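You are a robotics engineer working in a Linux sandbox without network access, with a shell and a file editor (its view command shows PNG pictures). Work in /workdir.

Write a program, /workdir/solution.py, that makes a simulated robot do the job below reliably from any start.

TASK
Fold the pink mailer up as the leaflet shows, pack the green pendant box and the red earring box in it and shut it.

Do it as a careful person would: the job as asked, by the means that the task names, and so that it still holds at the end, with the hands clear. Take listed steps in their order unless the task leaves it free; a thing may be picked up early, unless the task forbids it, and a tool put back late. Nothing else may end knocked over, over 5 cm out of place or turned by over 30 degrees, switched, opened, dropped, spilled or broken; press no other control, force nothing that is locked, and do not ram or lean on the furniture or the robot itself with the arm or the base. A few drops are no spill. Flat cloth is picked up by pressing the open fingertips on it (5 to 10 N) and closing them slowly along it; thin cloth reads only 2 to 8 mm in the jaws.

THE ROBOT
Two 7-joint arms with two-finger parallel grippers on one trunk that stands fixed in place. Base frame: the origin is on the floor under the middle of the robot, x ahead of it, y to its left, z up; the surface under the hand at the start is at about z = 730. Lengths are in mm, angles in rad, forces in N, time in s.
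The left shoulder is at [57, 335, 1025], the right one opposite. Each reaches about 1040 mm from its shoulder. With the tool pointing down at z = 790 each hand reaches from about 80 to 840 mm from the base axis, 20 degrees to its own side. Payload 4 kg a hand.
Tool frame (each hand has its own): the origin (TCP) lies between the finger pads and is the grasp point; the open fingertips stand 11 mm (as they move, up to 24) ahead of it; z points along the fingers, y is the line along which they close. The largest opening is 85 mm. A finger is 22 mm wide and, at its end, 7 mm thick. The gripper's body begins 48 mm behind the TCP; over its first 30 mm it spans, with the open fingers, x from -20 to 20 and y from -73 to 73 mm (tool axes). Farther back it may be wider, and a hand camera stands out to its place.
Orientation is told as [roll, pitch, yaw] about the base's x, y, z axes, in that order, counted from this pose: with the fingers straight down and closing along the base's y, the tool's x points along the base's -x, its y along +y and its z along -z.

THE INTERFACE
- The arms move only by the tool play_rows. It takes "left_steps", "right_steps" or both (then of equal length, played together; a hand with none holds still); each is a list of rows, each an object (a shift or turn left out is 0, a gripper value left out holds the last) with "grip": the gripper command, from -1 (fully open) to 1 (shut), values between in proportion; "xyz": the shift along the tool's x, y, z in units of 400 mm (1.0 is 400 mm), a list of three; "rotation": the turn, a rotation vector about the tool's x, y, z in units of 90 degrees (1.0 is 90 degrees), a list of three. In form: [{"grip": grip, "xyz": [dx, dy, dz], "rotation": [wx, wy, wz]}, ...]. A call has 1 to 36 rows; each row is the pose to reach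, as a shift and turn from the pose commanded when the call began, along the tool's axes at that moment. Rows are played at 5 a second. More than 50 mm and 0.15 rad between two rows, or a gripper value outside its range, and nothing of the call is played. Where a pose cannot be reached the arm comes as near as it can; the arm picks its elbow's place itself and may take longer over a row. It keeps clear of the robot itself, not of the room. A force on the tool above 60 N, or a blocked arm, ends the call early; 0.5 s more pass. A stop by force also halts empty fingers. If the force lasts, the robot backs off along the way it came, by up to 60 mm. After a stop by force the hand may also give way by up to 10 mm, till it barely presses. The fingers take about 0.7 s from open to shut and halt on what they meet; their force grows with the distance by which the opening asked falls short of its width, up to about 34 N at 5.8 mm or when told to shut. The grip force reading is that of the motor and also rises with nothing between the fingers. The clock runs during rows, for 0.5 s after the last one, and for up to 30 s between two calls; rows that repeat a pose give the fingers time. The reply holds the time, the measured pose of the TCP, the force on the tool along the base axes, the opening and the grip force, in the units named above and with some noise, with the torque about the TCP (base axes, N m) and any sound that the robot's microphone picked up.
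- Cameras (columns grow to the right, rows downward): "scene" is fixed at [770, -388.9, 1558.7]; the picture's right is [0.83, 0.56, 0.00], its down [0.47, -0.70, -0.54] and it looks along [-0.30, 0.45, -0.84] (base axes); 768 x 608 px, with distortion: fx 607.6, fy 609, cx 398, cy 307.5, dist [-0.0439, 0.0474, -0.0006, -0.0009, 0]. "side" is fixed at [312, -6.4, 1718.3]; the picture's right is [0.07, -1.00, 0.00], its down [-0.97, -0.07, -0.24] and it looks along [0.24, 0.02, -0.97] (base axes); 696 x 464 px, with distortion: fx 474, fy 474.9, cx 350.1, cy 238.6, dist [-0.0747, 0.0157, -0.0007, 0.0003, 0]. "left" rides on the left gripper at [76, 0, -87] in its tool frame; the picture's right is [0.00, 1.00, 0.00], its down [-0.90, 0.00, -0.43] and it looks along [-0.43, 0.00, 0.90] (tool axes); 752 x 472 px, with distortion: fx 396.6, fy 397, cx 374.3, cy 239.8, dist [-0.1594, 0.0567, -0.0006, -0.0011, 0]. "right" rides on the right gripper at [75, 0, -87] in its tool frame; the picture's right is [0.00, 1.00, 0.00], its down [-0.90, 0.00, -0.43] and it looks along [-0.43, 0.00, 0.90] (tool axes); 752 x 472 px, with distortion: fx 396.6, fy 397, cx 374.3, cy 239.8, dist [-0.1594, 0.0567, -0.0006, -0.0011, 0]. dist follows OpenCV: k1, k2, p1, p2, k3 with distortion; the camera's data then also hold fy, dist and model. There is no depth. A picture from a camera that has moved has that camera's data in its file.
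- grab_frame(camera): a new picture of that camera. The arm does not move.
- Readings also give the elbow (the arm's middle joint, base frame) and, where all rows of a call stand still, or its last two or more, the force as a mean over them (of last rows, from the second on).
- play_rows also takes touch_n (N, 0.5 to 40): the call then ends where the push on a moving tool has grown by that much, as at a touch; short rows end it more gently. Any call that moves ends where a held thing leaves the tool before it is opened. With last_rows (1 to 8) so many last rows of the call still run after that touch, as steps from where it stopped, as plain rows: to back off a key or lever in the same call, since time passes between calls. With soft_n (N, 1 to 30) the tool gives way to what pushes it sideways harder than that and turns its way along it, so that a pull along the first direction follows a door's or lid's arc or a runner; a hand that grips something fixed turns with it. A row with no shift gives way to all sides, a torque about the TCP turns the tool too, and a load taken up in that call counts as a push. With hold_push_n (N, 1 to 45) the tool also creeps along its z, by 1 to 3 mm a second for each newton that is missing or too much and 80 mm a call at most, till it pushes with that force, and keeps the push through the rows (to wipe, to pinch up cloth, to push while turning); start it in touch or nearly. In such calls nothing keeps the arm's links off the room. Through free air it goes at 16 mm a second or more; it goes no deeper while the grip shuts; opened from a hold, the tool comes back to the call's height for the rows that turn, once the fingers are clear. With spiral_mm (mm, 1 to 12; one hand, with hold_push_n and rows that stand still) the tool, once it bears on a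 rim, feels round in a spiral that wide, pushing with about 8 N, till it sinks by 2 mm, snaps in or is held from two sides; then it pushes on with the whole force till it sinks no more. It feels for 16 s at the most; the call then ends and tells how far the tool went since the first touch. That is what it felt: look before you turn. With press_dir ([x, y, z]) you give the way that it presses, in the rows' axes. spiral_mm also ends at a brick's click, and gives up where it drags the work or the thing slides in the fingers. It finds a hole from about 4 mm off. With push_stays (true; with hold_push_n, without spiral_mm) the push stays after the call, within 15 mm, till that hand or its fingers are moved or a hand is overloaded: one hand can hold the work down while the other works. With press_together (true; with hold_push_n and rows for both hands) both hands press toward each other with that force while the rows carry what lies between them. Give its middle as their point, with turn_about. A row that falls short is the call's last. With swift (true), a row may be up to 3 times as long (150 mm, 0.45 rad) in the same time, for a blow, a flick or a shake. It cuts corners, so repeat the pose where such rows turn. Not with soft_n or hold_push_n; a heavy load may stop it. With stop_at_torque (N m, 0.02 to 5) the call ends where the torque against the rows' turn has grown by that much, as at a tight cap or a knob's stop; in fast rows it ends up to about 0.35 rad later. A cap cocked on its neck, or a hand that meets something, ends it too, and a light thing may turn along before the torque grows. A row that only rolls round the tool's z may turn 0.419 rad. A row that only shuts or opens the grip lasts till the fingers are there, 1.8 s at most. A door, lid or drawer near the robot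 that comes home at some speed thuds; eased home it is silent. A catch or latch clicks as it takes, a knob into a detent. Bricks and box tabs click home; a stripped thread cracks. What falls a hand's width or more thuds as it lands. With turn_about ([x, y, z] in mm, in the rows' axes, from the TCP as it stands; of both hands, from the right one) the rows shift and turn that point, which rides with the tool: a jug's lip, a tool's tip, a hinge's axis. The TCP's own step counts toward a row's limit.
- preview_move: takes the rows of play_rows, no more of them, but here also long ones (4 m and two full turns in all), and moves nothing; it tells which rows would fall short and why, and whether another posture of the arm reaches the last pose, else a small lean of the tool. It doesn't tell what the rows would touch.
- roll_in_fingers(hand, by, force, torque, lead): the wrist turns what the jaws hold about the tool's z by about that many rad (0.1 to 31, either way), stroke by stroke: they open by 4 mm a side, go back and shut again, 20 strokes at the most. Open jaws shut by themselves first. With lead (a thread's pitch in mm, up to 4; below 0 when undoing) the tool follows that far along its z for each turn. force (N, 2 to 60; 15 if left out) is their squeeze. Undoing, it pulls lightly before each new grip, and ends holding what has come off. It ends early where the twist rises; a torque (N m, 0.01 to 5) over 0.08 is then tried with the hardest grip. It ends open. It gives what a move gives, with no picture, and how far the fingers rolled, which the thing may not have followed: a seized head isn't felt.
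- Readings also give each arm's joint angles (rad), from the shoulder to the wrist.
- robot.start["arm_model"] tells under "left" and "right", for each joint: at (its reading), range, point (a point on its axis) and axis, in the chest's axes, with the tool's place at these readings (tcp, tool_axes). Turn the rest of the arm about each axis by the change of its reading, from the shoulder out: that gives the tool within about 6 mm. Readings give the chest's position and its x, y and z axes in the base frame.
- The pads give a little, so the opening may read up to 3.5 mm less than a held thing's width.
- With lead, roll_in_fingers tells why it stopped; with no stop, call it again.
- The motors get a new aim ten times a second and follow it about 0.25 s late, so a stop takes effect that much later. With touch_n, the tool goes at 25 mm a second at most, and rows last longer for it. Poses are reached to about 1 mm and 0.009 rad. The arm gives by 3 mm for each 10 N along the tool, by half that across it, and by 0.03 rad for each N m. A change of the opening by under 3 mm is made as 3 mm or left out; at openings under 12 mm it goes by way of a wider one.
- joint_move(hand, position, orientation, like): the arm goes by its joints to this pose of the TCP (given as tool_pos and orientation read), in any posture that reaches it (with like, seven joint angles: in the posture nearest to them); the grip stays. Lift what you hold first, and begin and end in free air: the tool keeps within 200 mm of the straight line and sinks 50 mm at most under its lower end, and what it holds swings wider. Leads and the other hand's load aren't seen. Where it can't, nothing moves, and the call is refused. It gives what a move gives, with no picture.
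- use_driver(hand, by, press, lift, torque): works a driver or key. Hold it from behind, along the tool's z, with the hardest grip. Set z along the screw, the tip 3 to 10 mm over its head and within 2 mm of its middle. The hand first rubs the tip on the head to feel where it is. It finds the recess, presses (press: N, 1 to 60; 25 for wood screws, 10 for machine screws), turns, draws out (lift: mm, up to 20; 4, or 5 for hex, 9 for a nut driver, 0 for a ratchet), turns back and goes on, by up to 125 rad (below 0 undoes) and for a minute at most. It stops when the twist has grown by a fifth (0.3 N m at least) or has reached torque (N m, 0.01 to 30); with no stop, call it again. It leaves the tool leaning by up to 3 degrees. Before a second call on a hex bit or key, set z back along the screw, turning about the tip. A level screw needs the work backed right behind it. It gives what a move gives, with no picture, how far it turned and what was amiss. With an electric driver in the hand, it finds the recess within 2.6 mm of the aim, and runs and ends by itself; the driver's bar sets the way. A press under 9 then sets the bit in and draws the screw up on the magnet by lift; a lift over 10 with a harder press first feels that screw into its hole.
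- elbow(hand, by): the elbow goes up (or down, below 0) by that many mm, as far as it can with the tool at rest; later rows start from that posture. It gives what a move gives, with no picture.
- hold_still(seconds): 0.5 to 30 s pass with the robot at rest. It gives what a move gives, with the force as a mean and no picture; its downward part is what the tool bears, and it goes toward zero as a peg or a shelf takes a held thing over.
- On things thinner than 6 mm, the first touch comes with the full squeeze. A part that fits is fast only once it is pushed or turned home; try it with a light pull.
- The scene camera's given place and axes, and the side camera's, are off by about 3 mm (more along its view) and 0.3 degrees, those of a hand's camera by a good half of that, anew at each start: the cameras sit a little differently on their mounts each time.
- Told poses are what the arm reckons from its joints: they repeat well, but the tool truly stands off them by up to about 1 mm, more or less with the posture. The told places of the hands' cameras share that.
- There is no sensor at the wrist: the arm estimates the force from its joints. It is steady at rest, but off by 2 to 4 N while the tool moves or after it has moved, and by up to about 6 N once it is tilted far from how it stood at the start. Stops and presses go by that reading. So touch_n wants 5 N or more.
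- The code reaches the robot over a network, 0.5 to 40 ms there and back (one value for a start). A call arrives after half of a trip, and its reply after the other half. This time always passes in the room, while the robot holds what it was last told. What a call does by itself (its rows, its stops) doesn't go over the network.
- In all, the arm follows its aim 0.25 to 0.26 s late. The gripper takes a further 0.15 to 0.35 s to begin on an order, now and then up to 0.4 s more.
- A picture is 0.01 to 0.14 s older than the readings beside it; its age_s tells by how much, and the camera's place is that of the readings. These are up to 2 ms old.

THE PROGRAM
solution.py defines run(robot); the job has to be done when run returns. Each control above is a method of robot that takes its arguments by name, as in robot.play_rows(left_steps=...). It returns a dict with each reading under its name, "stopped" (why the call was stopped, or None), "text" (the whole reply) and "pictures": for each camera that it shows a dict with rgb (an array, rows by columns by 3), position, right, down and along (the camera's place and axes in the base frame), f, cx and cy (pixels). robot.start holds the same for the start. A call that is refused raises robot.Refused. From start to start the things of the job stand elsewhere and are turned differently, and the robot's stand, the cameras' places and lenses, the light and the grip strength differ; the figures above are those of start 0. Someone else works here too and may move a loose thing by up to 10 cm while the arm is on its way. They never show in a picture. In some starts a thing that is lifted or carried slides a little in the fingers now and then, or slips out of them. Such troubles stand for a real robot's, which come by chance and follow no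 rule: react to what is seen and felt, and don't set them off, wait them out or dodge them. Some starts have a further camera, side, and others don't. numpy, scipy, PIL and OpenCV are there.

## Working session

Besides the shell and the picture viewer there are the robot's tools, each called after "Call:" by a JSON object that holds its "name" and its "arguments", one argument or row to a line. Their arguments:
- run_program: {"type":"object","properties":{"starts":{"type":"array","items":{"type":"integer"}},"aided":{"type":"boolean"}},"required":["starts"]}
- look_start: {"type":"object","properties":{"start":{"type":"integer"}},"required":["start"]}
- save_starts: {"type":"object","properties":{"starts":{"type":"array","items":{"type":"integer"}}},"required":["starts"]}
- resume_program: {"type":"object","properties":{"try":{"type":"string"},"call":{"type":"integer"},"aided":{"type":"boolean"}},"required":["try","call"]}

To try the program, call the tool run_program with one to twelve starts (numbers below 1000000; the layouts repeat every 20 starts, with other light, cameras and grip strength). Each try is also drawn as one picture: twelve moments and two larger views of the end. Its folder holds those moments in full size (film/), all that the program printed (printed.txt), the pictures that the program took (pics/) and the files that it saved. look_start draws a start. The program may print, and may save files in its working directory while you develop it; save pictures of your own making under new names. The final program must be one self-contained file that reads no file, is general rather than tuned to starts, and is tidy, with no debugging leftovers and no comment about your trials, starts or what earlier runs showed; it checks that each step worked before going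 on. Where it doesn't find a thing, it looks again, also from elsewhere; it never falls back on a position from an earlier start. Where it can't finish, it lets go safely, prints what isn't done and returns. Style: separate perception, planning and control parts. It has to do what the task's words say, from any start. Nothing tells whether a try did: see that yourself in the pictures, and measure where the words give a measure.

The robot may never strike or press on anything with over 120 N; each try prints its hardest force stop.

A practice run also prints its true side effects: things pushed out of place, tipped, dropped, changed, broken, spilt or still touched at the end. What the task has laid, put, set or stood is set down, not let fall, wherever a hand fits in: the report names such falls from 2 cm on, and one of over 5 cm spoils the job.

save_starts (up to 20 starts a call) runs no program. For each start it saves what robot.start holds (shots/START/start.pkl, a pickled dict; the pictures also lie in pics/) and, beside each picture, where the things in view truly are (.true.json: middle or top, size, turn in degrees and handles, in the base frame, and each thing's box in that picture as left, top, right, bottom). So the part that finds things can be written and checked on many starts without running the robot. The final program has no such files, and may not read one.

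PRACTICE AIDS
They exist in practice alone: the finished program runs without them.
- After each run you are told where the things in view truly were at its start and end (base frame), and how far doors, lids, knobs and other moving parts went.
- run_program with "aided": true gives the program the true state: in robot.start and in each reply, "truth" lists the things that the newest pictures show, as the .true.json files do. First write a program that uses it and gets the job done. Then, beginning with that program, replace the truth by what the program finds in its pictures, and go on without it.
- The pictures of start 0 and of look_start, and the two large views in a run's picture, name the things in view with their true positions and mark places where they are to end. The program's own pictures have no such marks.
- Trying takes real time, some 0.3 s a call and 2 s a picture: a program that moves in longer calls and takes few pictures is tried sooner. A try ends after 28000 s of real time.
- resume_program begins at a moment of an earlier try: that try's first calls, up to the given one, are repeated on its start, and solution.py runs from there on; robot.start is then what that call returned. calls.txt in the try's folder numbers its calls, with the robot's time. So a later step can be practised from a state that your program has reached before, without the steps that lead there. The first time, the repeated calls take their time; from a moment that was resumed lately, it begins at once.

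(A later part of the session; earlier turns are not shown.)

Call:
{"name": "run_program", "arguments": {
  "starts": [0,4,8,10,11,18],
  "aided": true
}}

```text
start 0: the program ran to its end; ended at 672 s after 363 calls; force stops 0; side effects: order pendant was dropped, not set down; picture: runs/047_start0/film.png
truly, at the start (base frame, mm): pink mailer middle [476.0, 122.0, 731.0], turned -134.0 degrees; green pendant box middle [685.0, -175.0, 740.0], turned -107.0 degrees; pink mailer inside top [479.0, 119.0, 733.0], turned -134.0 degrees; red earring box middle [548.0, -150.0, 741.0], turned -92.0 degrees; folded teal t-shirt middle [515.0, -302.0, 760.0], turned -89.0 degrees; pink mailer left inner wall middle [605.0, 258.0, 731.0], turned to 0.0 degrees (shut 90.0, open 0.0); pink mailer left wall top middle [581.0, 232.0, 731.0], turned to 0.0 degrees (shut 90.0, open 0.0); pink mailer left outer wall middle [556.0, 206.0, 731.0], turned to -0.0 degrees (shut 90.0, open 0.0); pink mailer left front ear middle [486.0, 256.0, 731.0], turned to -0.0 degrees (shut 90.0, open 0.0); folded teal t-shirt middle [523.0, -298.0, 740.0], turned -91.0 degrees; pink mailer left back ear middle [610.0, 138.0, 731.0], turned to 0.0 degrees (shut 90.0, open 0.0); pink mailer right lid wing middle [535.0, -66.0, 731.0], turned to 0.0 degrees (shut 90.0, open 0.0); pink mailer front wall middle [414.0, 181.0, 731.0], turned to 0.0 degrees (shut 90.0, open 0.0); shirt tray middle [540.0, 494.0, 750.0], turned -90.0 degrees; blue t-shirt middle [638.0, 502.0, 757.0], its own corners (two of the hem, then the upper outer ends) [[686.0, 557.0, 769.0], [688.0, 406.0, 736.0], [542.0, 487.0, 735.0], [669.0, 576.0, 761.0]], the middle of its top edge [683.0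, 568.0, 736.0], 25% lying open; pink mailer right back ear middle [467.0, -12.0, 731.0], turned to 0.0 degrees (shut 90.0, open 0.0)
truly, at the end (base frame, mm): pink mailer middle [441.0, 63.0, 731.0], turned -75.0 degrees; green pendant box middle [500.0, -41.0, 740.0], turned -79.0 degrees; pink mailer inside top [445.0, 64.0, 733.0], turned -75.0 degrees; red earring box middle [650.0, -280.0, 741.0], turned 0.0 degrees; pink mailer tuck flap middle [497.0, 78.0, 930.0], turned to 0.2 degrees (shut 90.0, open 0.0); pink mailer left lid wing middle [470.0, 170.0, 849.0], turned to 0.3 degrees (shut 90.0, open 0.0); pink mailer right lid wing middle [521.0, -15.0, 849.0], turned to -1.5 degrees (shut 90.0, open 0.0); pink mailer lid middle [495.0, 77.0, 849.0], turned to -0.7 degrees (shut 90.0, open 0.0); pink mailer left wall top middle [420.0, 140.0, 796.0], turned to 93.1 degrees (shut 90.0, open 0.0); pink mailer right wall top middle [463.0, -15.0, 796.0], turned to 93.1 degrees (shut 90.0, open 0.0); pink mailer left outer wall middle [419.0, 143.0, 764.0], turned to 89.6 degrees (shut 90.0, open 0.0); pink mailer left inner wall middle [421.0, 136.0, 764.0], turned to 86.3 degrees (shut 90.0, open 0.0); pink mailer right front ear middle [433.0, -23.0, 763.0], turned to 89.5 degrees (shut 90.0, open 0.0); pink mailer left back ear middle [450.0, 148.0, 763.0], turned to 89.5 degrees (shut 90.0, open 0.0); pink mailer left front ear middle [391.0, 132.0, 763.0], turned to 89.5 degrees (shut 90.0, open 0.0); pink mailer right outer wall middle [464.0, -18.0, 764.0], turned to 89.6 degrees (shut 90.0, open 0.0)
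truly, parts that move: pink mailer left inner wall turns from 90 (shut) to 0 (open) degrees: 0 at the start, 0 to 109.2 on the way, 86.3 at the end; pink mailer left wall top turns from 90 (shut) to 0 (open) degrees: 0 at the start, -3.2 to 99.1 on the way, 93.1 at the end; pink mailer left outer wall turns from 90 (shut) to 0 (open) degrees: -0 at the start, -0.1 to 90.4 on the way, 89.6 at the end; pink mailer left front ear turns from 90 (shut) to 0 (open) degrees: -0 at the start, -14.6 to 152.1 on the way, 89.5 at the end; pink mailer left back ear turns from 90 (shut) to 0 (open) degrees: 0 at the start, -11 to 147 on the way, 89.5 at the end; pink mailer right lid wing turns from 90 (shut) to 0 (open) degrees: 0 at the start, -1.6 to 0.4 on the way, -1.5 at the end; pink mailer front wall turns from 90 (shut) to 0 (open) degrees: 0 at the start, 0 to 143.5 on the way, 89.4 at the end; pink mailer right back ear turns from 90 (shut) to 0 (open) degrees: 0 at the start, -11 to 143.9 on the way, 89.5 at the end
[ WARN:0@17.042] global loadsave.cpp:1063 imwrite_ Unsupported depth image for selected encoder is fallbacked to CV_8U.
SUB 91 front 139 84
SUB moved 173 False 2,-11,-1
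While rolling the left side into its slots: the mailer is not where it was.
While rolling the left side into its slots: the mailer is not where it was.
While rolling the left side into its slots: the mailer is not where it was.
SUB 233 LI 103 86
SUB 233 LS 5 93
SUB 260 RO 36 54
SUB 260 RS 68 51
SUB 279 RS 56 93
While packing the green pendant box: the fingers missed the green pendant box.
While packing the green pendant box: the fingers missed the green pendant box.
While packing the green pendant box: the fingers missed the green pendant box.
While packing the green pendant box: the fingers missed the green pendant box.
While packing the green pendant box: the fingers missed the green pendant box.
While packing the green pendant box: the fingers missed the green pendant box.
Stopped: packing the green pendant box did not work. #361 t672
back=89 flap=0 front=89 LBE=90 LFE=90 LI=86 LO=90 LS=93 LW=0 lid=-1 RBE=90 RFE=90 RI=86 RO=90 RS=93 RW=-2 -63,441,15

start 4: the program ran to its end; ended at 122 s after 95 calls; force stops 0; side effects: order pendant was dropped, not set down; green pendant box was let fall 28 cm into its place; picture: runs/047_start4/film.png
truly, at the start (base frame, mm): pink mailer middle [383.0, 232.0, 731.0], turned -106.0 degrees; green pendant box middle [606.0, 4.0, 740.0], turned -99.0 degrees; pink mailer inside top [387.0, 231.0, 733.0], turned -106.0 degrees; red earring box middle [485.0, -1.0, 741.0], turned -95.0 degrees; yellow duster middle [370.0, -438.0, 742.0], its own corners [[471.0, -392.0, 739.0], [443.0, -459.0, 737.0], [286.0, -507.0, 731.0], [272.0, -371.0, 731.0]], 40% lying open; pink flannel middle [609.0, -423.0, 749.0], its own corners [[602.0, -442.0, 731.0], [640.0, -512.0, 731.0], [664.0, -470.0, 749.0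], [532.0, -362.0, 731.0]], 23% lying open; pink mailer left outer wall middle [415.0, 344.0, 731.0], turned to -0.0 degrees (shut 90.0, open 0.0); pink mailer left wall top middle [424.0, 378.0, 731.0], turned to 0.0 degrees (shut 90.0, open 0.0); pink mailer left inner wall middle [434.0, 412.0, 731.0], turned to 0.0 degrees (shut 90.0, open 0.0); pink mailer left back ear middle [493.0, 309.0, 731.0], turned to 0.0 degrees (shut 90.0, open 0.0); pink mailer left front ear middle [330.0, 355.0, 731.0], turned to -0.0 degrees (shut 90.0, open 0.0); pink mailer back wall middle [467.0, 208.0, 731.0], turned to -0.0 degrees (shut 90.0, open 0.0); pink mailer front wall middle [300.0, 255.0, 731.0], turned to 0.0 degrees (shut 90.0, open 0.0); pink mailer left lid wing middle [574.0, 278.0, 731.0], turned to 0.0 degrees (shut 90.0, open 0.0); pink mailer lid middle [548.0, 186.0, 731.0], turned to -0.0 degrees (shut 90.0, open 0.0); pink mailer right outer wall middle [352.0, 120.0, 731.0], turned to -0.0 degrees (shut 90.0, open 0.0)
truly, at the end (base frame, mm): pink mailer middle [387.0, 237.0, 732.0], turned -105.0 degrees; green pendant box middle [376.0, 125.0, 743.0], turned -59.0 degrees; pink mailer inside top [391.0, 236.0, 733.0], turned -105.0 degrees; red earring box middle [485.0, -1.0, 741.0], turned -95.0 degrees; pink mailer left front ear middle [332.0, 360.0, 732.0], turned to 0.0 degrees (shut 90.0, open 0.0); pink mailer right wall top middle [347.0, 91.0, 731.0], turned to 0.0 degrees (shut 90.0, open 0.0); pink mailer right outer wall middle [357.0, 125.0, 731.0], turned to -0.0 degrees (shut 90.0, open 0.0); pink mailer right inner wall middle [338.0, 57.0, 732.0], turned to 0.1 degrees (shut 90.0, open 0.0); pink mailer left outer wall middle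 [417.0, 349.0, 731.0], turned to -0.0 degrees (shut 90.0, open 0.0); pink mailer left wall top middle [427.0, 384.0, 731.0], turned to 0.0 degrees (shut 90.0, open 0.0); pink mailer right back ear middle [442.0, 115.0, 732.0], turned to 0.0 degrees (shut 90.0, open 0.0); pink mailer left inner wall middle [436.0, 418.0, 732.0], turned to 0.0 degrees (shut 90.0, open 0.0); pink mailer right front ear middle [278.0, 159.0, 732.0], turned to 0.2 degrees (shut 90.0, open 0.0); pink mailer front wall middle [304.0, 260.0, 732.0], turned to 0.2 degrees (shut 90.0, open 0.0); pink mailer left back ear middle [496.0, 315.0, 732.0], turned to 0.0 degrees (shut 90.0, open 0.0); pink mailer back wall middle [471.0, 215.0, 732.0], turned to 0.0 degrees (shut 90.0, open 0.0)
truly, parts that move: pink mailer left outer wall turns from 90 (shut) to 0 (open) degrees: -0 at the start, -0 to 0.2 on the way, -0 at the end; pink mailer left wall top turns from 90 (shut) to 0 (open) degrees: 0 at the start, 0 to 0 on the way, 0 at the end; pink mailer left inner wall turns from 90 (shut) to 0 (open) degrees: 0 at the start, 0 to 0 on the way, 0 at the end; pink mailer left back ear turns from 90 (shut) to 0 (open) degrees: 0 at the start, 0 to 0 on the way, 0 at the end; pink mailer left front ear turns from 90 (shut) to 0 (open) degrees: -0 at the start, -0 to -0 on the way, 0 at the end; pink mailer back wall turns from 90 (shut) to 0 (open) degrees: -0 at the start, -0 to -0 on the way, 0 at the end; pink mailer front wall turns from 90 (shut) to 0 (open) degrees: 0 at the start, 0 to 0.2 on the way, 0.2 at the end; pink mailer left lid wing turns from 90 (shut) to 0 (open) degrees: 0 at the start, 0 to 0 on the way, 0 at the end
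[ WARN:0@20.934] global loadsave.cpp:1063 imwrite_ Unsupported depth image for selected encoder is fallbacked to CV_8U.
While raising the front wall: the fingers missed the green pendant box.
While raising the front wall: the fingers missed the green pendant box.
While raising the front wall: the fingers missed the green pendant box.
While raising the front wall: the fingers missed the green pendant box.
While raising the front wall: the fingers missed the green pendant box.
While raising the front wall: the fingers missed the green pendant box.
While raising the front wall: the fingers missed the green pendant box.
Stopped: raising the front wall did not work. #93 t122
back=0 flap=-0 front=0 LBE=0 LFE=0 LI=0 LO=-0 LS=0 LW=0 lid=-0 RBE=0 RFE=0 RI=0 RO=-0 RS=0 RW=0 -237,387,-15

start 8: the program ran to its end; ended at 331 s after 192 calls; force stops 3, the hardest at 68 N; side effects: none; picture: runs/047_start8/film.png
truly, at the start (base frame, mm): pink mailer middle [495.0, 283.0, 731.0], turned -97.0 degrees; green pendant box middle [681.0, -1.0, 740.0], turned -87.0 degrees; pink mailer inside top [499.0, 283.0, 733.0], turned -97.0 degrees; red earring box middle [580.0, 16.0, 741.0], turned -99.0 degrees; yellow duster middle [420.0, -438.0, 742.0], its own corners [[521.0, -392.0, 739.0], [493.0, -459.0, 737.0], [336.0, -507.0, 731.0], [322.0, -371.0, 731.0]], 40% lying open; pink mailer left outer wall middle [509.0, 398.0, 731.0], turned to -0.0 degrees (shut 90.0, open 0.0); pink mailer left wall top middle [513.0, 434.0, 731.0], turned to 0.0 degrees (shut 90.0, open 0.0); pink mailer left front ear middle [423.0, 396.0, 731.0], turned to -0.0 degrees (shut 90.0, open 0.0); pink mailer left inner wall middle [517.0, 469.0, 731.0], turned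 to 0.0 degrees (shut 90.0, open 0.0); pink mailer left back ear middle [592.0, 376.0, 731.0], turned to 0.0 degrees (shut 90.0, open 0.0); pink mailer front wall middle [409.0, 294.0, 731.0], turned to 0.0 degrees (shut 90.0, open 0.0); pink mailer back wall middle [581.0, 273.0, 731.0], turned to -0.0 degrees (shut 90.0, open 0.0); pink flannel middle [659.0, -423.0, 749.0], its own corners [[652.0, -442.0, 731.0], [690.0, -513.0, 731.0], [714.0, -470.0, 749.0], [582.0, -363.0, 731.0]], 23% lying open; pink mailer left lid wing middle [676.0, 358.0, 731.0], turned to 0.0 degrees (shut 90.0, open 0.0); pink mailer right front ear middle [398.0, 190.0, 731.0], turned to -0.0 degrees (shut 90.0, open 0.0); pink mailer right outer wall middle [481.0, 168.0, 731.0], turned to -0.0 degrees (shut 90.0, open 0.0)
truly, at the end (base frame, mm): pink mailer middle [330.0, 66.0, 731.0], turned -90.0 degrees; green pendant box middle [718.0, -1.0, 740.0], turned -88.0 degrees; pink mailer inside top [334.0, 66.0, 733.0], turned -90.0 degrees; red earring box middle [664.0, -116.0, 741.0], turned -90.0 degrees; pink mailer tuck flap middle [420.0, 66.0, 927.0], turned to 0.2 degrees (shut 90.0, open 0.0); pink mailer left lid wing middle [405.0, 162.0, 847.0], turned to 0.1 degrees (shut 90.0, open 0.0); pink mailer right lid wing middle [406.0, -30.0, 847.0], turned to 0.2 degrees (shut 90.0, open 0.0); pink mailer lid middle [405.0, 66.0, 847.0], turned to 0.4 degrees (shut 90.0, open 0.0); pink mailer left front ear middle [269.0, 169.0, 762.0], turned to -3.8 degrees (shut 90.0, open 0.0); pink mailer left back ear middle [390.0, 170.0, 762.0], turned to -0.7 degrees (shut 90.0, open 0.0); pink mailer right front ear middle [270.0, -38.0, 762.0], turned to -3.8 degrees (shut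 90.0, open 0.0); pink mailer right back ear middle [391.0, -38.0, 762.0], turned to -0.7 degrees (shut 90.0, open 0.0); pink mailer left outer wall middle [329.0, 182.0, 732.0], turned to 0.1 degrees (shut 90.0, open 0.0); pink mailer left wall top middle [329.0, 218.0, 732.0], turned to 0.0 degrees (shut 90.0, open 0.0); pink mailer front wall middle [271.0, 66.0, 763.0], turned to 80.5 degrees (shut 90.0, open 0.0); pink mailer left inner wall middle [329.0, 253.0, 732.0], turned to 0.0 degrees (shut 90.0, open 0.0)
truly, parts that move: pink mailer left outer wall turns from 90 (shut) to 0 (open) degrees: -0 at the start, -0.4 to 0.3 on the way, 0.1 at the end; pink mailer left wall top turns from 90 (shut) to 0 (open) degrees: 0 at the start, 0 to 0 on the way, 0 at the end; pink mailer left front ear turns from 90 (shut) to 0 (open) degrees: -0 at the start, -16.2 to -0 on the way, -3.8 at the end; pink mailer left inner wall turns from 90 (shut) to 0 (open) degrees: 0 at the start, 0 to 0 on the way, 0 at the end; pink mailer left back ear turns from 90 (shut) to 0 (open) degrees: 0 at the start, -11.4 to 0.2 on the way, -0.7 at the end; pink mailer front wall turns from 90 (shut) to 0 (open) degrees: 0 at the start, 0 to 143.9 on the way, 80.5 at the end; pink mailer back wall turns from 90 (shut) to 0 (open) degrees: -0 at the start, -0 to 141.7 on the way, 79.3 at the end; pink mailer left lid wing turns from 90 (shut) to 0 (open) degrees: 0 at the start, 0 to 0.2 on the way, 0.1 at the end
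[ WARN:0@21.587] global loadsave.cpp:1063 imwrite_ Unsupported depth image for selected encoder is fallbacked to CV_8U.
While raising the front wall: the fingers missed the green pendant box.
SUB 105 front 137 84
While folding the right ears in: a pose is out of reach.
SUB 118 RFE 20 -4
While folding the right ears in: stopped in row 3 (left hand): the force on the tool passed its limit at 63 N (the readings are from after the stop).
SUB 128 RFE 20 -4
While folding the right ears in: a pose is out of reach.
SUB 141 RFE 24 -4
While folding the right ears in: stopped in row 3 (left hand): the force on the tool passed its limit at 63 N (the readings are from after the stop).
SUB 151 RFE 20 -4
While folding the right ears in: a pose is out of reach.
While folding the right ears in: stopped in row 3 (left hand): the force on the tool passed its limit at 68 N (the readings are from after the stop).
SUB 174 RFE 28 -4
While folding the right ears in: a pose is out of reach.
SUB 188 RFE 136 -4
Stopped: folding the right ears in did not work. #190 t331
back=79 flap=0 front=80 LBE=-1 LFE=-4 LI=0 LO=0 LS=0 LW=0 lid=0 RBE=-1 RFE=-4 RI=1 RO=0 RS=-0 RW=0 -66,330,0

start 10: the program ran to its end; ended at 527 s after 271 calls; force stops 0; side effects: none; picture: runs/047_start10/film.png
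truly, at the start (base frame, mm): pink mailer middle [558.0, 21.0, 731.0], turned -47.0 degrees; green pendant box middle [735.0, -231.0, 740.0], turned -74.0 degrees; pink mailer inside top [561.0, 23.0, 733.0], turned -47.0 degrees; red earring box middle [597.0, -199.0, 741.0], turned -96.0 degrees; folded teal t-shirt middle [565.0, -351.0, 760.0], turned -89.0 degrees; pink mailer left back ear middle [549.0, 155.0, 731.0], turned to 0.0 degrees (shut 90.0, open 0.0); pink mailer left outer wall middle [478.0, 105.0, 731.0], turned to -0.0 degrees (shut 90.0, open 0.0); pink mailer left wall top middle [454.0, 131.0, 731.0], turned to 0.0 degrees (shut 90.0, open 0.0); folded teal t-shirt middle [573.0, -348.0, 740.0], turned -91.0 degrees; pink mailer left inner wall middle [430.0, 157.0, 731.0], turned to 0.0 degrees (shut 90.0, open 0.0); pink mailer back wall middle [621.0, 80.0, 731.0], turned to -0.0 degrees (shut 90.0, open 0.0); pink mailer left lid wing middle [617.0, 208.0, 731.0], turned to 0.0 degrees (shut 90.0, open 0.0); pink mailer left front ear middle [425.0, 38.0, 731.0], turned to -0.0 degrees (shut 90.0, open 0.0); pink mailer lid middle [683.0, 138.0, 731.0], turned to -0.0 degrees (shut 90.0, open 0.0); pink mailer front wall middle [495.0, -38.0, 731.0], turned to 0.0 degrees (shut 90.0, open 0.0); pink mailer right front ear middle [567.0, -113.0, 731.0], turned to -0.0 degrees (shut 90.0, open 0.0)
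truly, at the end (base frame, mm): pink mailer middle [432.0, 57.0, 731.0], turned -86.0 degrees; green pendant box middle [735.0, -231.0, 740.0], turned -74.0 degrees; pink mailer inside top [436.0, 58.0, 733.0], turned -86.0 degrees; red earring box middle [444.0, -267.0, 741.0], turned -88.0 degrees; pink mailer tuck flap middle [494.0, 61.0, 928.0], turned to -3.6 degrees (shut 90.0, open 0.0); pink mailer right lid wing middle [489.0, -30.0, 846.0], turned to 38.2 degrees (shut 90.0, open 0.0); pink mailer left lid wing middle [492.0, 157.0, 847.0], turned to 0.2 degrees (shut 90.0, open 0.0); pink mailer left inner wall middle [426.0, 152.0, 798.0], turned to 62.4 degrees (shut 90.0, open 0.0); pink mailer left wall top middle [424.0, 183.0, 784.0], turned to 49.9 degrees (shut 90.0, open 0.0); pink mailer lid middle [498.0, 62.0, 847.0], turned to 18.8 degrees (shut 90.0, open 0.0); pink mailer right front ear middle [404.0, -30.0, 765.0], turned to 76.4 degrees (shut 90.0, open 0.0); pink mailer left front ear middle [393.0, 137.0, 765.0], turned to 85.5 degrees (shut 90.0, open 0.0); pink mailer left back ear middle [465.0, 141.0, 768.0], turned to 85.6 degrees (shut 90.0, open 0.0); pink mailer left outer wall middle [425.0, 162.0, 756.0], turned to 48.9 degrees (shut 90.0, open 0.0); pink mailer right back ear middle [476.0, -24.0, 768.0], turned to 79.5 degrees (shut 90.0, open 0.0); pink mailer front wall middle [375.0, 54.0, 764.0], turned to 84.6 degrees (shut 90.0, open 0.0)
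truly, parts that move: pink mailer left back ear turns from 90 (shut) to 0 (open) degrees: 0 at the start, -8.3 to 147.1 on the way, 85.6 at the end; pink mailer left outer wall turns from 90 (shut) to 0 (open) degrees: -0 at the start, -0.4 to 89.9 on the way, 48.9 at the end; pink mailer left wall top turns from 90 (shut) to 0 (open) degrees: 0 at the start, -5 to 100.2 on the way, 49.9 at the end; pink mailer left inner wall turns from 90 (shut) to 0 (open) degrees: 0 at the start, 0 to 111.3 on the way, 62.4 at the end; pink mailer back wall turns from 90 (shut) to 0 (open) degrees: -0 at the start, -0.5 to 140.3 on the way, 75.4 at the end; pink mailer left lid wing turns from 90 (shut) to 0 (open) degrees: 0 at the start, 0 to 0.2 on the way, 0.2 at the end; pink mailer left front ear turns from 90 (shut) to 0 (open) degrees: -0 at the start, -14.3 to 147.4 on the way, 85.5 at the end; pink mailer lid turns from 90 (shut) to 0 (open) degrees: -0 at the start, -0 to 26.2 on the way, 18.8 at the end
[ WARN:0@17.899] global loadsave.cpp:1063 imwrite_ Unsupported depth image for selected encoder is fallbacked to CV_8U.
SUB 91 back 104 83
SUB 91 front 135 83
While folding the right ears in: the mailer is not where it was.
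SUB 99 RFE 24 -1
SUB 194 LI 24 63
SUB 194 LS 127 50
While rolling the left side into its slots: the mailer is not where it was.
SUB 207 LI 149 63
While rolling the left side into its slots: the mailer is not where it was.
While rolling the left side into its slots: the mailer is not where it was.
While rolling the left side into its slots: the mailer is not where it was.
While rolling the left side into its slots: the mailer is not where it was.
SUB 267 LI 149 62
Stopped: rolling the left side into its slots did not work. #269 t527
back=75 flap=-4 front=85 LBE=86 LFE=86 LI=62 LO=49 LS=50 LW=0 lid=19 RBE=80 RFE=76 RI=1 RO=0 RS=-1 RW=38 -57,432,4

start 11: the program ran to its end; ended at 155 s after 89 calls; force stops 1, the hardest at 73 N; side effects: none; picture: runs/047_start11/film.png
truly, at the start (base frame, mm): pink mailer middle [323.0, 48.0, 731.0], turned -70.0 degrees; green pendant box middle [593.0, -145.0, 740.0], turned -99.0 degrees; pink mailer inside top [327.0, 49.0, 733.0], turned -70.0 degrees; red earring box middle [503.0, -140.0, 741.0], turned -106.0 degrees; folded teal t-shirt middle [415.0, -302.0, 760.0], turned -89.0 degrees; folded teal t-shirt middle [423.0, -298.0, 740.0], turned -91.0 degrees; pink mailer left lid wing middle [451.0, 197.0, 731.0], turned to 0.0 degrees (shut 90.0, open 0.0); pink mailer tuck flap middle [560.0, 135.0, 731.0], turned to -0.0 degrees (shut 90.0, open 0.0); pink mailer lid middle [484.0, 107.0, 731.0], turned to -0.0 degrees (shut 90.0, open 0.0); pink mailer right inner wall middle [388.0, -128.0, 731.0], turned to 0.0 degrees (shut 90.0, open 0.0); pink mailer left back ear middle [367.0, 175.0, 731.0], turned to 0.0 degrees (shut 90.0, open 0.0); pink mailer back wall middle [404.0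, 78.0, 731.0], turned to -0.0 degrees (shut 90.0, open 0.0); pink mailer right wall top middle [375.0, -95.0, 731.0], turned to 0.0 degrees (shut 90.0, open 0.0); pink mailer right lid wing middle [517.0, 17.0, 731.0], turned to 0.0 degrees (shut 90.0, open 0.0); pink flannel middle [559.0, -573.0, 749.0], its own corners [[552.0, -592.0, 731.0], [590.0, -663.0, 731.0], [614.0, -620.0, 749.0], [482.0, -513.0, 731.0]], 23% lying open; mailer leaflet middle [765.0, 49.0, 863.0], turned -89.0 degrees
truly, at the end (base frame, mm): pink mailer middle [325.0, 30.0, 732.0], turned -70.0 degrees; green pendant box middle [593.0, -145.0, 740.0], turned -99.0 degrees; pink mailer inside top [329.0, 31.0, 733.0], turned -70.0 degrees; red earring box middle [542.0, -249.0, 741.0], turned -90.0 degrees; pink mailer right front ear middle [281.0, -97.0, 732.0], turned to 0.0 degrees (shut 90.0, open 0.0); pink mailer left outer wall middle [286.0, 139.0, 732.0], turned to 0.1 degrees (shut 90.0, open 0.0); pink mailer left wall top middle [274.0, 173.0, 732.0], turned to -0.1 degrees (shut 90.0, open 0.0); pink mailer left inner wall middle [261.0, 206.0, 732.0], turned to -0.0 degrees (shut 90.0, open 0.0); pink mailer right outer wall middle [365.0, -79.0, 732.0], turned to 0.0 degrees (shut 90.0, open 0.0); pink mailer left back ear middle [370.0, 157.0, 732.0], turned to 0.0 degrees (shut 90.0, open 0.0); pink mailer right wall top middle [377.0, -113.0, 732.0], turned to -0.0 degrees (shut 90.0, open 0.0); pink mailer right inner wall middle [389.0, -146.0, 732.0], turned to -0.0 degrees (shut 90.0, open 0.0); pink mailer left front ear middle [210.0, 99.0, 732.0], turned to 0.0 degrees (shut 90.0, open 0.0); pink mailer front wall middle [244.0, 1.0, 732.0], turned to 0.1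 degrees (shut 90.0, open 0.0); pink mailer back wall middle [407.0, 60.0, 732.0], turned to 0.0 degrees (shut 90.0, open 0.0); pink mailer right back ear middle [441.0, -38.0, 732.0], turned to 0.1 degrees (shut 90.0, open 0.0)
truly, parts that move: pink mailer left lid wing turns from 90 (shut) to 0 (open) degrees: 0 at the start, 0 to 0 on the way, 0 at the end; pink mailer tuck flap turns from 90 (shut) to 0 (open) degrees: -0 at the start, -0 to -0 on the way, -0 at the end; pink mailer lid turns from 90 (shut) to 0 (open) degrees: -0 at the start, -0 to -0 on the way, -0 at the end; pink mailer right inner wall turns from 90 (shut) to 0 (open) degrees: 0 at the start, 0 to 0 on the way, -0 at the end; pink mailer left back ear turns from 90 (shut) to 0 (open) degrees: 0 at the start, 0 to 0 on the way, 0 at the end; pink mailer back wall turns from 90 (shut) to 0 (open) degrees: -0 at the start, -0 to 0.1 on the way, 0 at the end; pink mailer right wall top turns from 90 (shut) to 0 (open) degrees: 0 at the start, 0 to 0 on the way, -0 at the end; pink mailer right lid wing turns from 90 (shut) to 0 (open) degrees: 0 at the start, 0 to 0.1 on the way, 0.1 at the end
[ WARN:0@18.379] global loadsave.cpp:1063 imwrite_ Unsupported depth image for selected encoder is fallbacked to CV_8U.
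While raising the front wall: a pose is out of reach.
While raising the front wall: stopped in row 4 (right hand): the force on the tool passed its limit at 73 N (the readings are from after the stop).
While raising the front wall: a pose is out of reach.
While raising the front wall: a pose is out of reach.
While raising the front wall: a pose is out of reach.
While raising the front wall: a pose is out of reach.
Stopped: raising the front wall did not work. #87 t155
back=0 flap=-0 front=0 LBE=0 LFE=0 LI=-0 LO=0 LS=-0 LW=0 lid=-0 RBE=0 RFE=0 RI=-0 RO=0 RS=-0 RW=0 -30,325,20

start 18: the program ran to its end; ended at 680 s after 343 calls; force stops 3, the hardest at 74 N; side effects: none; picture: runs/047_start18/film.png
truly, at the start (base frame, mm): pink mailer middle [426.0, 125.0, 731.0], turned -84.0 degrees; green pendant box middle [702.0, -121.0, 740.0], turned -113.0 degrees; pink mailer inside top [430.0, 125.0, 733.0], turned -84.0 degrees; red earring box middle [562.0, -76.0, 741.0], turned -82.0 degrees; pink mailer left back ear middle [500.0, 237.0, 731.0], turned to 0.0 degrees (shut 90.0, open 0.0); pink mailer back wall middle [512.0, 134.0, 731.0], turned to -0.0 degrees (shut 90.0, open 0.0); pink mailer left lid wing middle [586.0, 238.0, 731.0], turned to 0.0 degrees (shut 90.0, open 0.0); pink mailer left outer wall middle [414.0, 240.0, 731.0], turned to -0.0 degrees (shut 90.0, open 0.0); pink mailer left wall top middle [410.0, 276.0, 731.0], turned to 0.0 degrees (shut 90.0, open 0.0); pink mailer lid middle [596.0, 143.0, 731.0], turned to -0.0 degrees (shut 90.0, open 0.0); pink mailer left inner wall middle [406.0, 311.0, 731.0], turned to 0.0 degrees (shut 90.0, open 0.0); folded teal t-shirt middle [515.0, -252.0, 760.0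], turned -89.0 degrees; pink mailer left front ear middle [330.0, 219.0, 731.0], turned to -0.0 degrees (shut 90.0, open 0.0); pink mailer right back ear middle [521.0, 31.0, 731.0], turned to 0.0 degrees (shut 90.0, open 0.0); pink mailer tuck flap middle [677.0, 151.0, 731.0], turned to -0.0 degrees (shut 90.0, open 0.0); pink mailer front wall middle [340.0, 116.0, 731.0], turned to 0.0 degrees (shut 90.0, open 0.0)
truly, at the end (base frame, mm): pink mailer middle [415.0, 83.0, 731.0], turned -80.0 degrees; green pendant box middle [702.0, -121.0, 740.0], turned -113.0 degrees; pink mailer inside top [419.0, 84.0, 733.0], turned -80.0 degrees; red earring box middle [657.0, -214.0, 741.0], turned -66.0 degrees; pink mailer tuck flap middle [471.0, 93.0, 930.0], turned to 0.2 degrees (shut 90.0, open 0.0); pink mailer left lid wing middle [454.0, 187.0, 849.0], turned to -0.4 degrees (shut 90.0, open 0.0); pink mailer right lid wing middle [487.0, -2.0, 849.0], turned to -0.5 degrees (shut 90.0, open 0.0); pink mailer lid middle [470.0, 93.0, 849.0], turned to 0.1 degrees (shut 90.0, open 0.0); pink mailer left wall top middle [402.0, 162.0, 796.0], turned to 92.3 degrees (shut 90.0, open 0.0); pink mailer left outer wall middle [401.0, 166.0, 764.0], turned to 89.6 degrees (shut 90.0, open 0.0); pink mailer left inner wall middle [402.0, 159.0, 764.0], turned to 87.1 degrees (shut 90.0, open 0.0); pink mailer left front ear middle [371.0, 157.0, 764.0], turned to 89.5 degrees (shut 90.0, open 0.0); pink mailer left back ear middle [432.0, 167.0, 763.0], turned to 89.5 degrees (shut 90.0, open 0.0); pink mailer right front ear middle [398.0, -4.0, 764.0], turned to 81.3 degrees (shut 90.0, open 0.0); pink mailer right back ear middle [460.0, 7.0, 763.0], turned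 to 83.0 degrees (shut 90.0, open 0.0); pink mailer back wall middle [469.0, 93.0, 764.0], turned to 89.2 degrees (shut 90.0, open 0.0)
truly, parts that move: pink mailer left back ear turns from 90 (shut) to 0 (open) degrees: 0 at the start, -11.4 to 141.9 on the way, 89.5 at the end; pink mailer back wall turns from 90 (shut) to 0 (open) degrees: -0 at the start, -0 to 141.7 on the way, 89.2 at the end; pink mailer left lid wing turns from 90 (shut) to 0 (open) degrees: 0 at the start, -0.5 to 0.1 on the way, -0.4 at the end; pink mailer left outer wall turns from 90 (shut) to 0 (open) degrees: -0 at the start, -0.1 to 90.4 on the way, 89.6 at the end; pink mailer left wall top turns from 90 (shut) to 0 (open) degrees: 0 at the start, -5.2 to 97.4 on the way, 92.3 at the end; pink mailer lid turns from 90 (shut) to 0 (open) degrees: -0 at the start, -9.5 to 1.3 on the way, 0.1 at the end; pink mailer left inner wall turns from 90 (shut) to 0 (open) degrees: 0 at the start, 0 to 110.2 on the way, 87.1 at the end; pink mailer left front ear turns from 90 (shut) to 0 (open) degrees: -0 at the start, -16 to 151.1 on the way, 89.5 at the end
[ WARN:0@17.575] global loadsave.cpp:1063 imwrite_ Unsupported depth image for selected encoder is fallbacked to CV_8U.
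SUB 92 front 136 84
SUB 115 RFE 151 87
SUB 166 LS 66 51
SUB moved 174 False -1,-11,-0
While rolling the left side into its slots: the mailer is not where it was.
While rolling the left side into its slots: the mailer is not where it was.
SUB 214 LI 103 86
SUB 214 LS 6 93
While raising the right side: the fingers missed the side.
While raising the right side: stopped in row 3 (left hand): the force on the tool passed its limit at 68 N (the readings are from after the stop).
While raising the right side: the fingers missed the side.
While raising the right side: stopped in row 5 (left hand): the force on the tool passed its limit at 60 N (the readings are from after the stop).
While raising the right side: the fingers missed the side.
While raising the right side: stopped in row 3 (left hand): the force on the tool passed its limit at 74 N (the readings are from after the stop).
While raising the right side: the fingers missed the side.
Stopped: raising the right side did not work. #341 t680
back=89 flap=0 front=88 LBE=90 LFE=90 LI=87 LO=90 LS=92 LW=-0 lid=0 RBE=83 RFE=81 RI=0 RO=0 RS=0 RW=-0 -83,415,10
```

```bash
cd /workdir; ls; ls dev; ls runs | tail -12; wc -l dev/*.py solution.py; ls runs/047_start0 | head -30
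```

```text
__pycache__
dev
pics
runs
shots
solution.py
start0
view
a_head.py
b_pose.py
c1.py
c_plan.py
cam.py
d_ctl.py
dev_job.py
dev_log.py
dev_truth.py
dry.py
dry.sh
e1.py
e2.py
e3.py
e4.py
e5.py
e6.py
e_steps.py
fitc.py
geo.py
k1.py
layouts.pkl
lib0.py
mk.sh
mkd.sh
model.py
old
p_eyes.py
p_see.py
replica.py
s1.py
s2.py
s3.py
shirts.pkl
sim.py
t1.py
t10.py
t2.py
t3.py
t4.py
t5.py
t6.py
t7.py
t8.py
t9.py
v1.py
043_start1
043_start2
043_start3
044_start18
045_start18
046_start18
047_start0
047_start10
047_start11
047_start18
047_start4
047_start8
    70 dev/a_head.py
    99 dev/b_pose.py
    23 dev/c1.py
   299 dev/c_plan.py
    23 dev/cam.py
   140 dev/d_ctl.py
    17 dev/dev_job.py
   111 dev/dev_log.py
    38 dev/dev_truth.py
    88 dev/dry.py
    25 dev/e1.py
    24 dev/e2.py
    38 dev/e3.py
    20 dev/e4.py
    34 dev/e5.py
    14 dev/e6.py
   483 dev/e_steps.py
    14 dev/fitc.py
    88 dev/geo.py
    15 dev/k1.py
    72 dev/lib0.py
    54 dev/model.py
    75 dev/p_eyes.py
   280 dev/p_see.py
   159 dev/replica.py
     3 dev/s1.py
     3 dev/s2.py
    14 dev/s3.py
     4 dev/sim.py
    15 dev/t1.py
     4 dev/t10.py
     2 dev/t2.py
    10 dev/t3.py
     5 dev/t4.py
    14 dev/t5.py
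    14 dev/t6.py
     6 dev/t7.py
     2 dev/t8.py
     7 dev/t9.py
    22 dev/v1.py
  1557 solution.py
  3985 total
calls.txt
clutter.png
film
film.png
log.txt
pics
printed.txt
records.pkl
solution.py
survey.pkl
```

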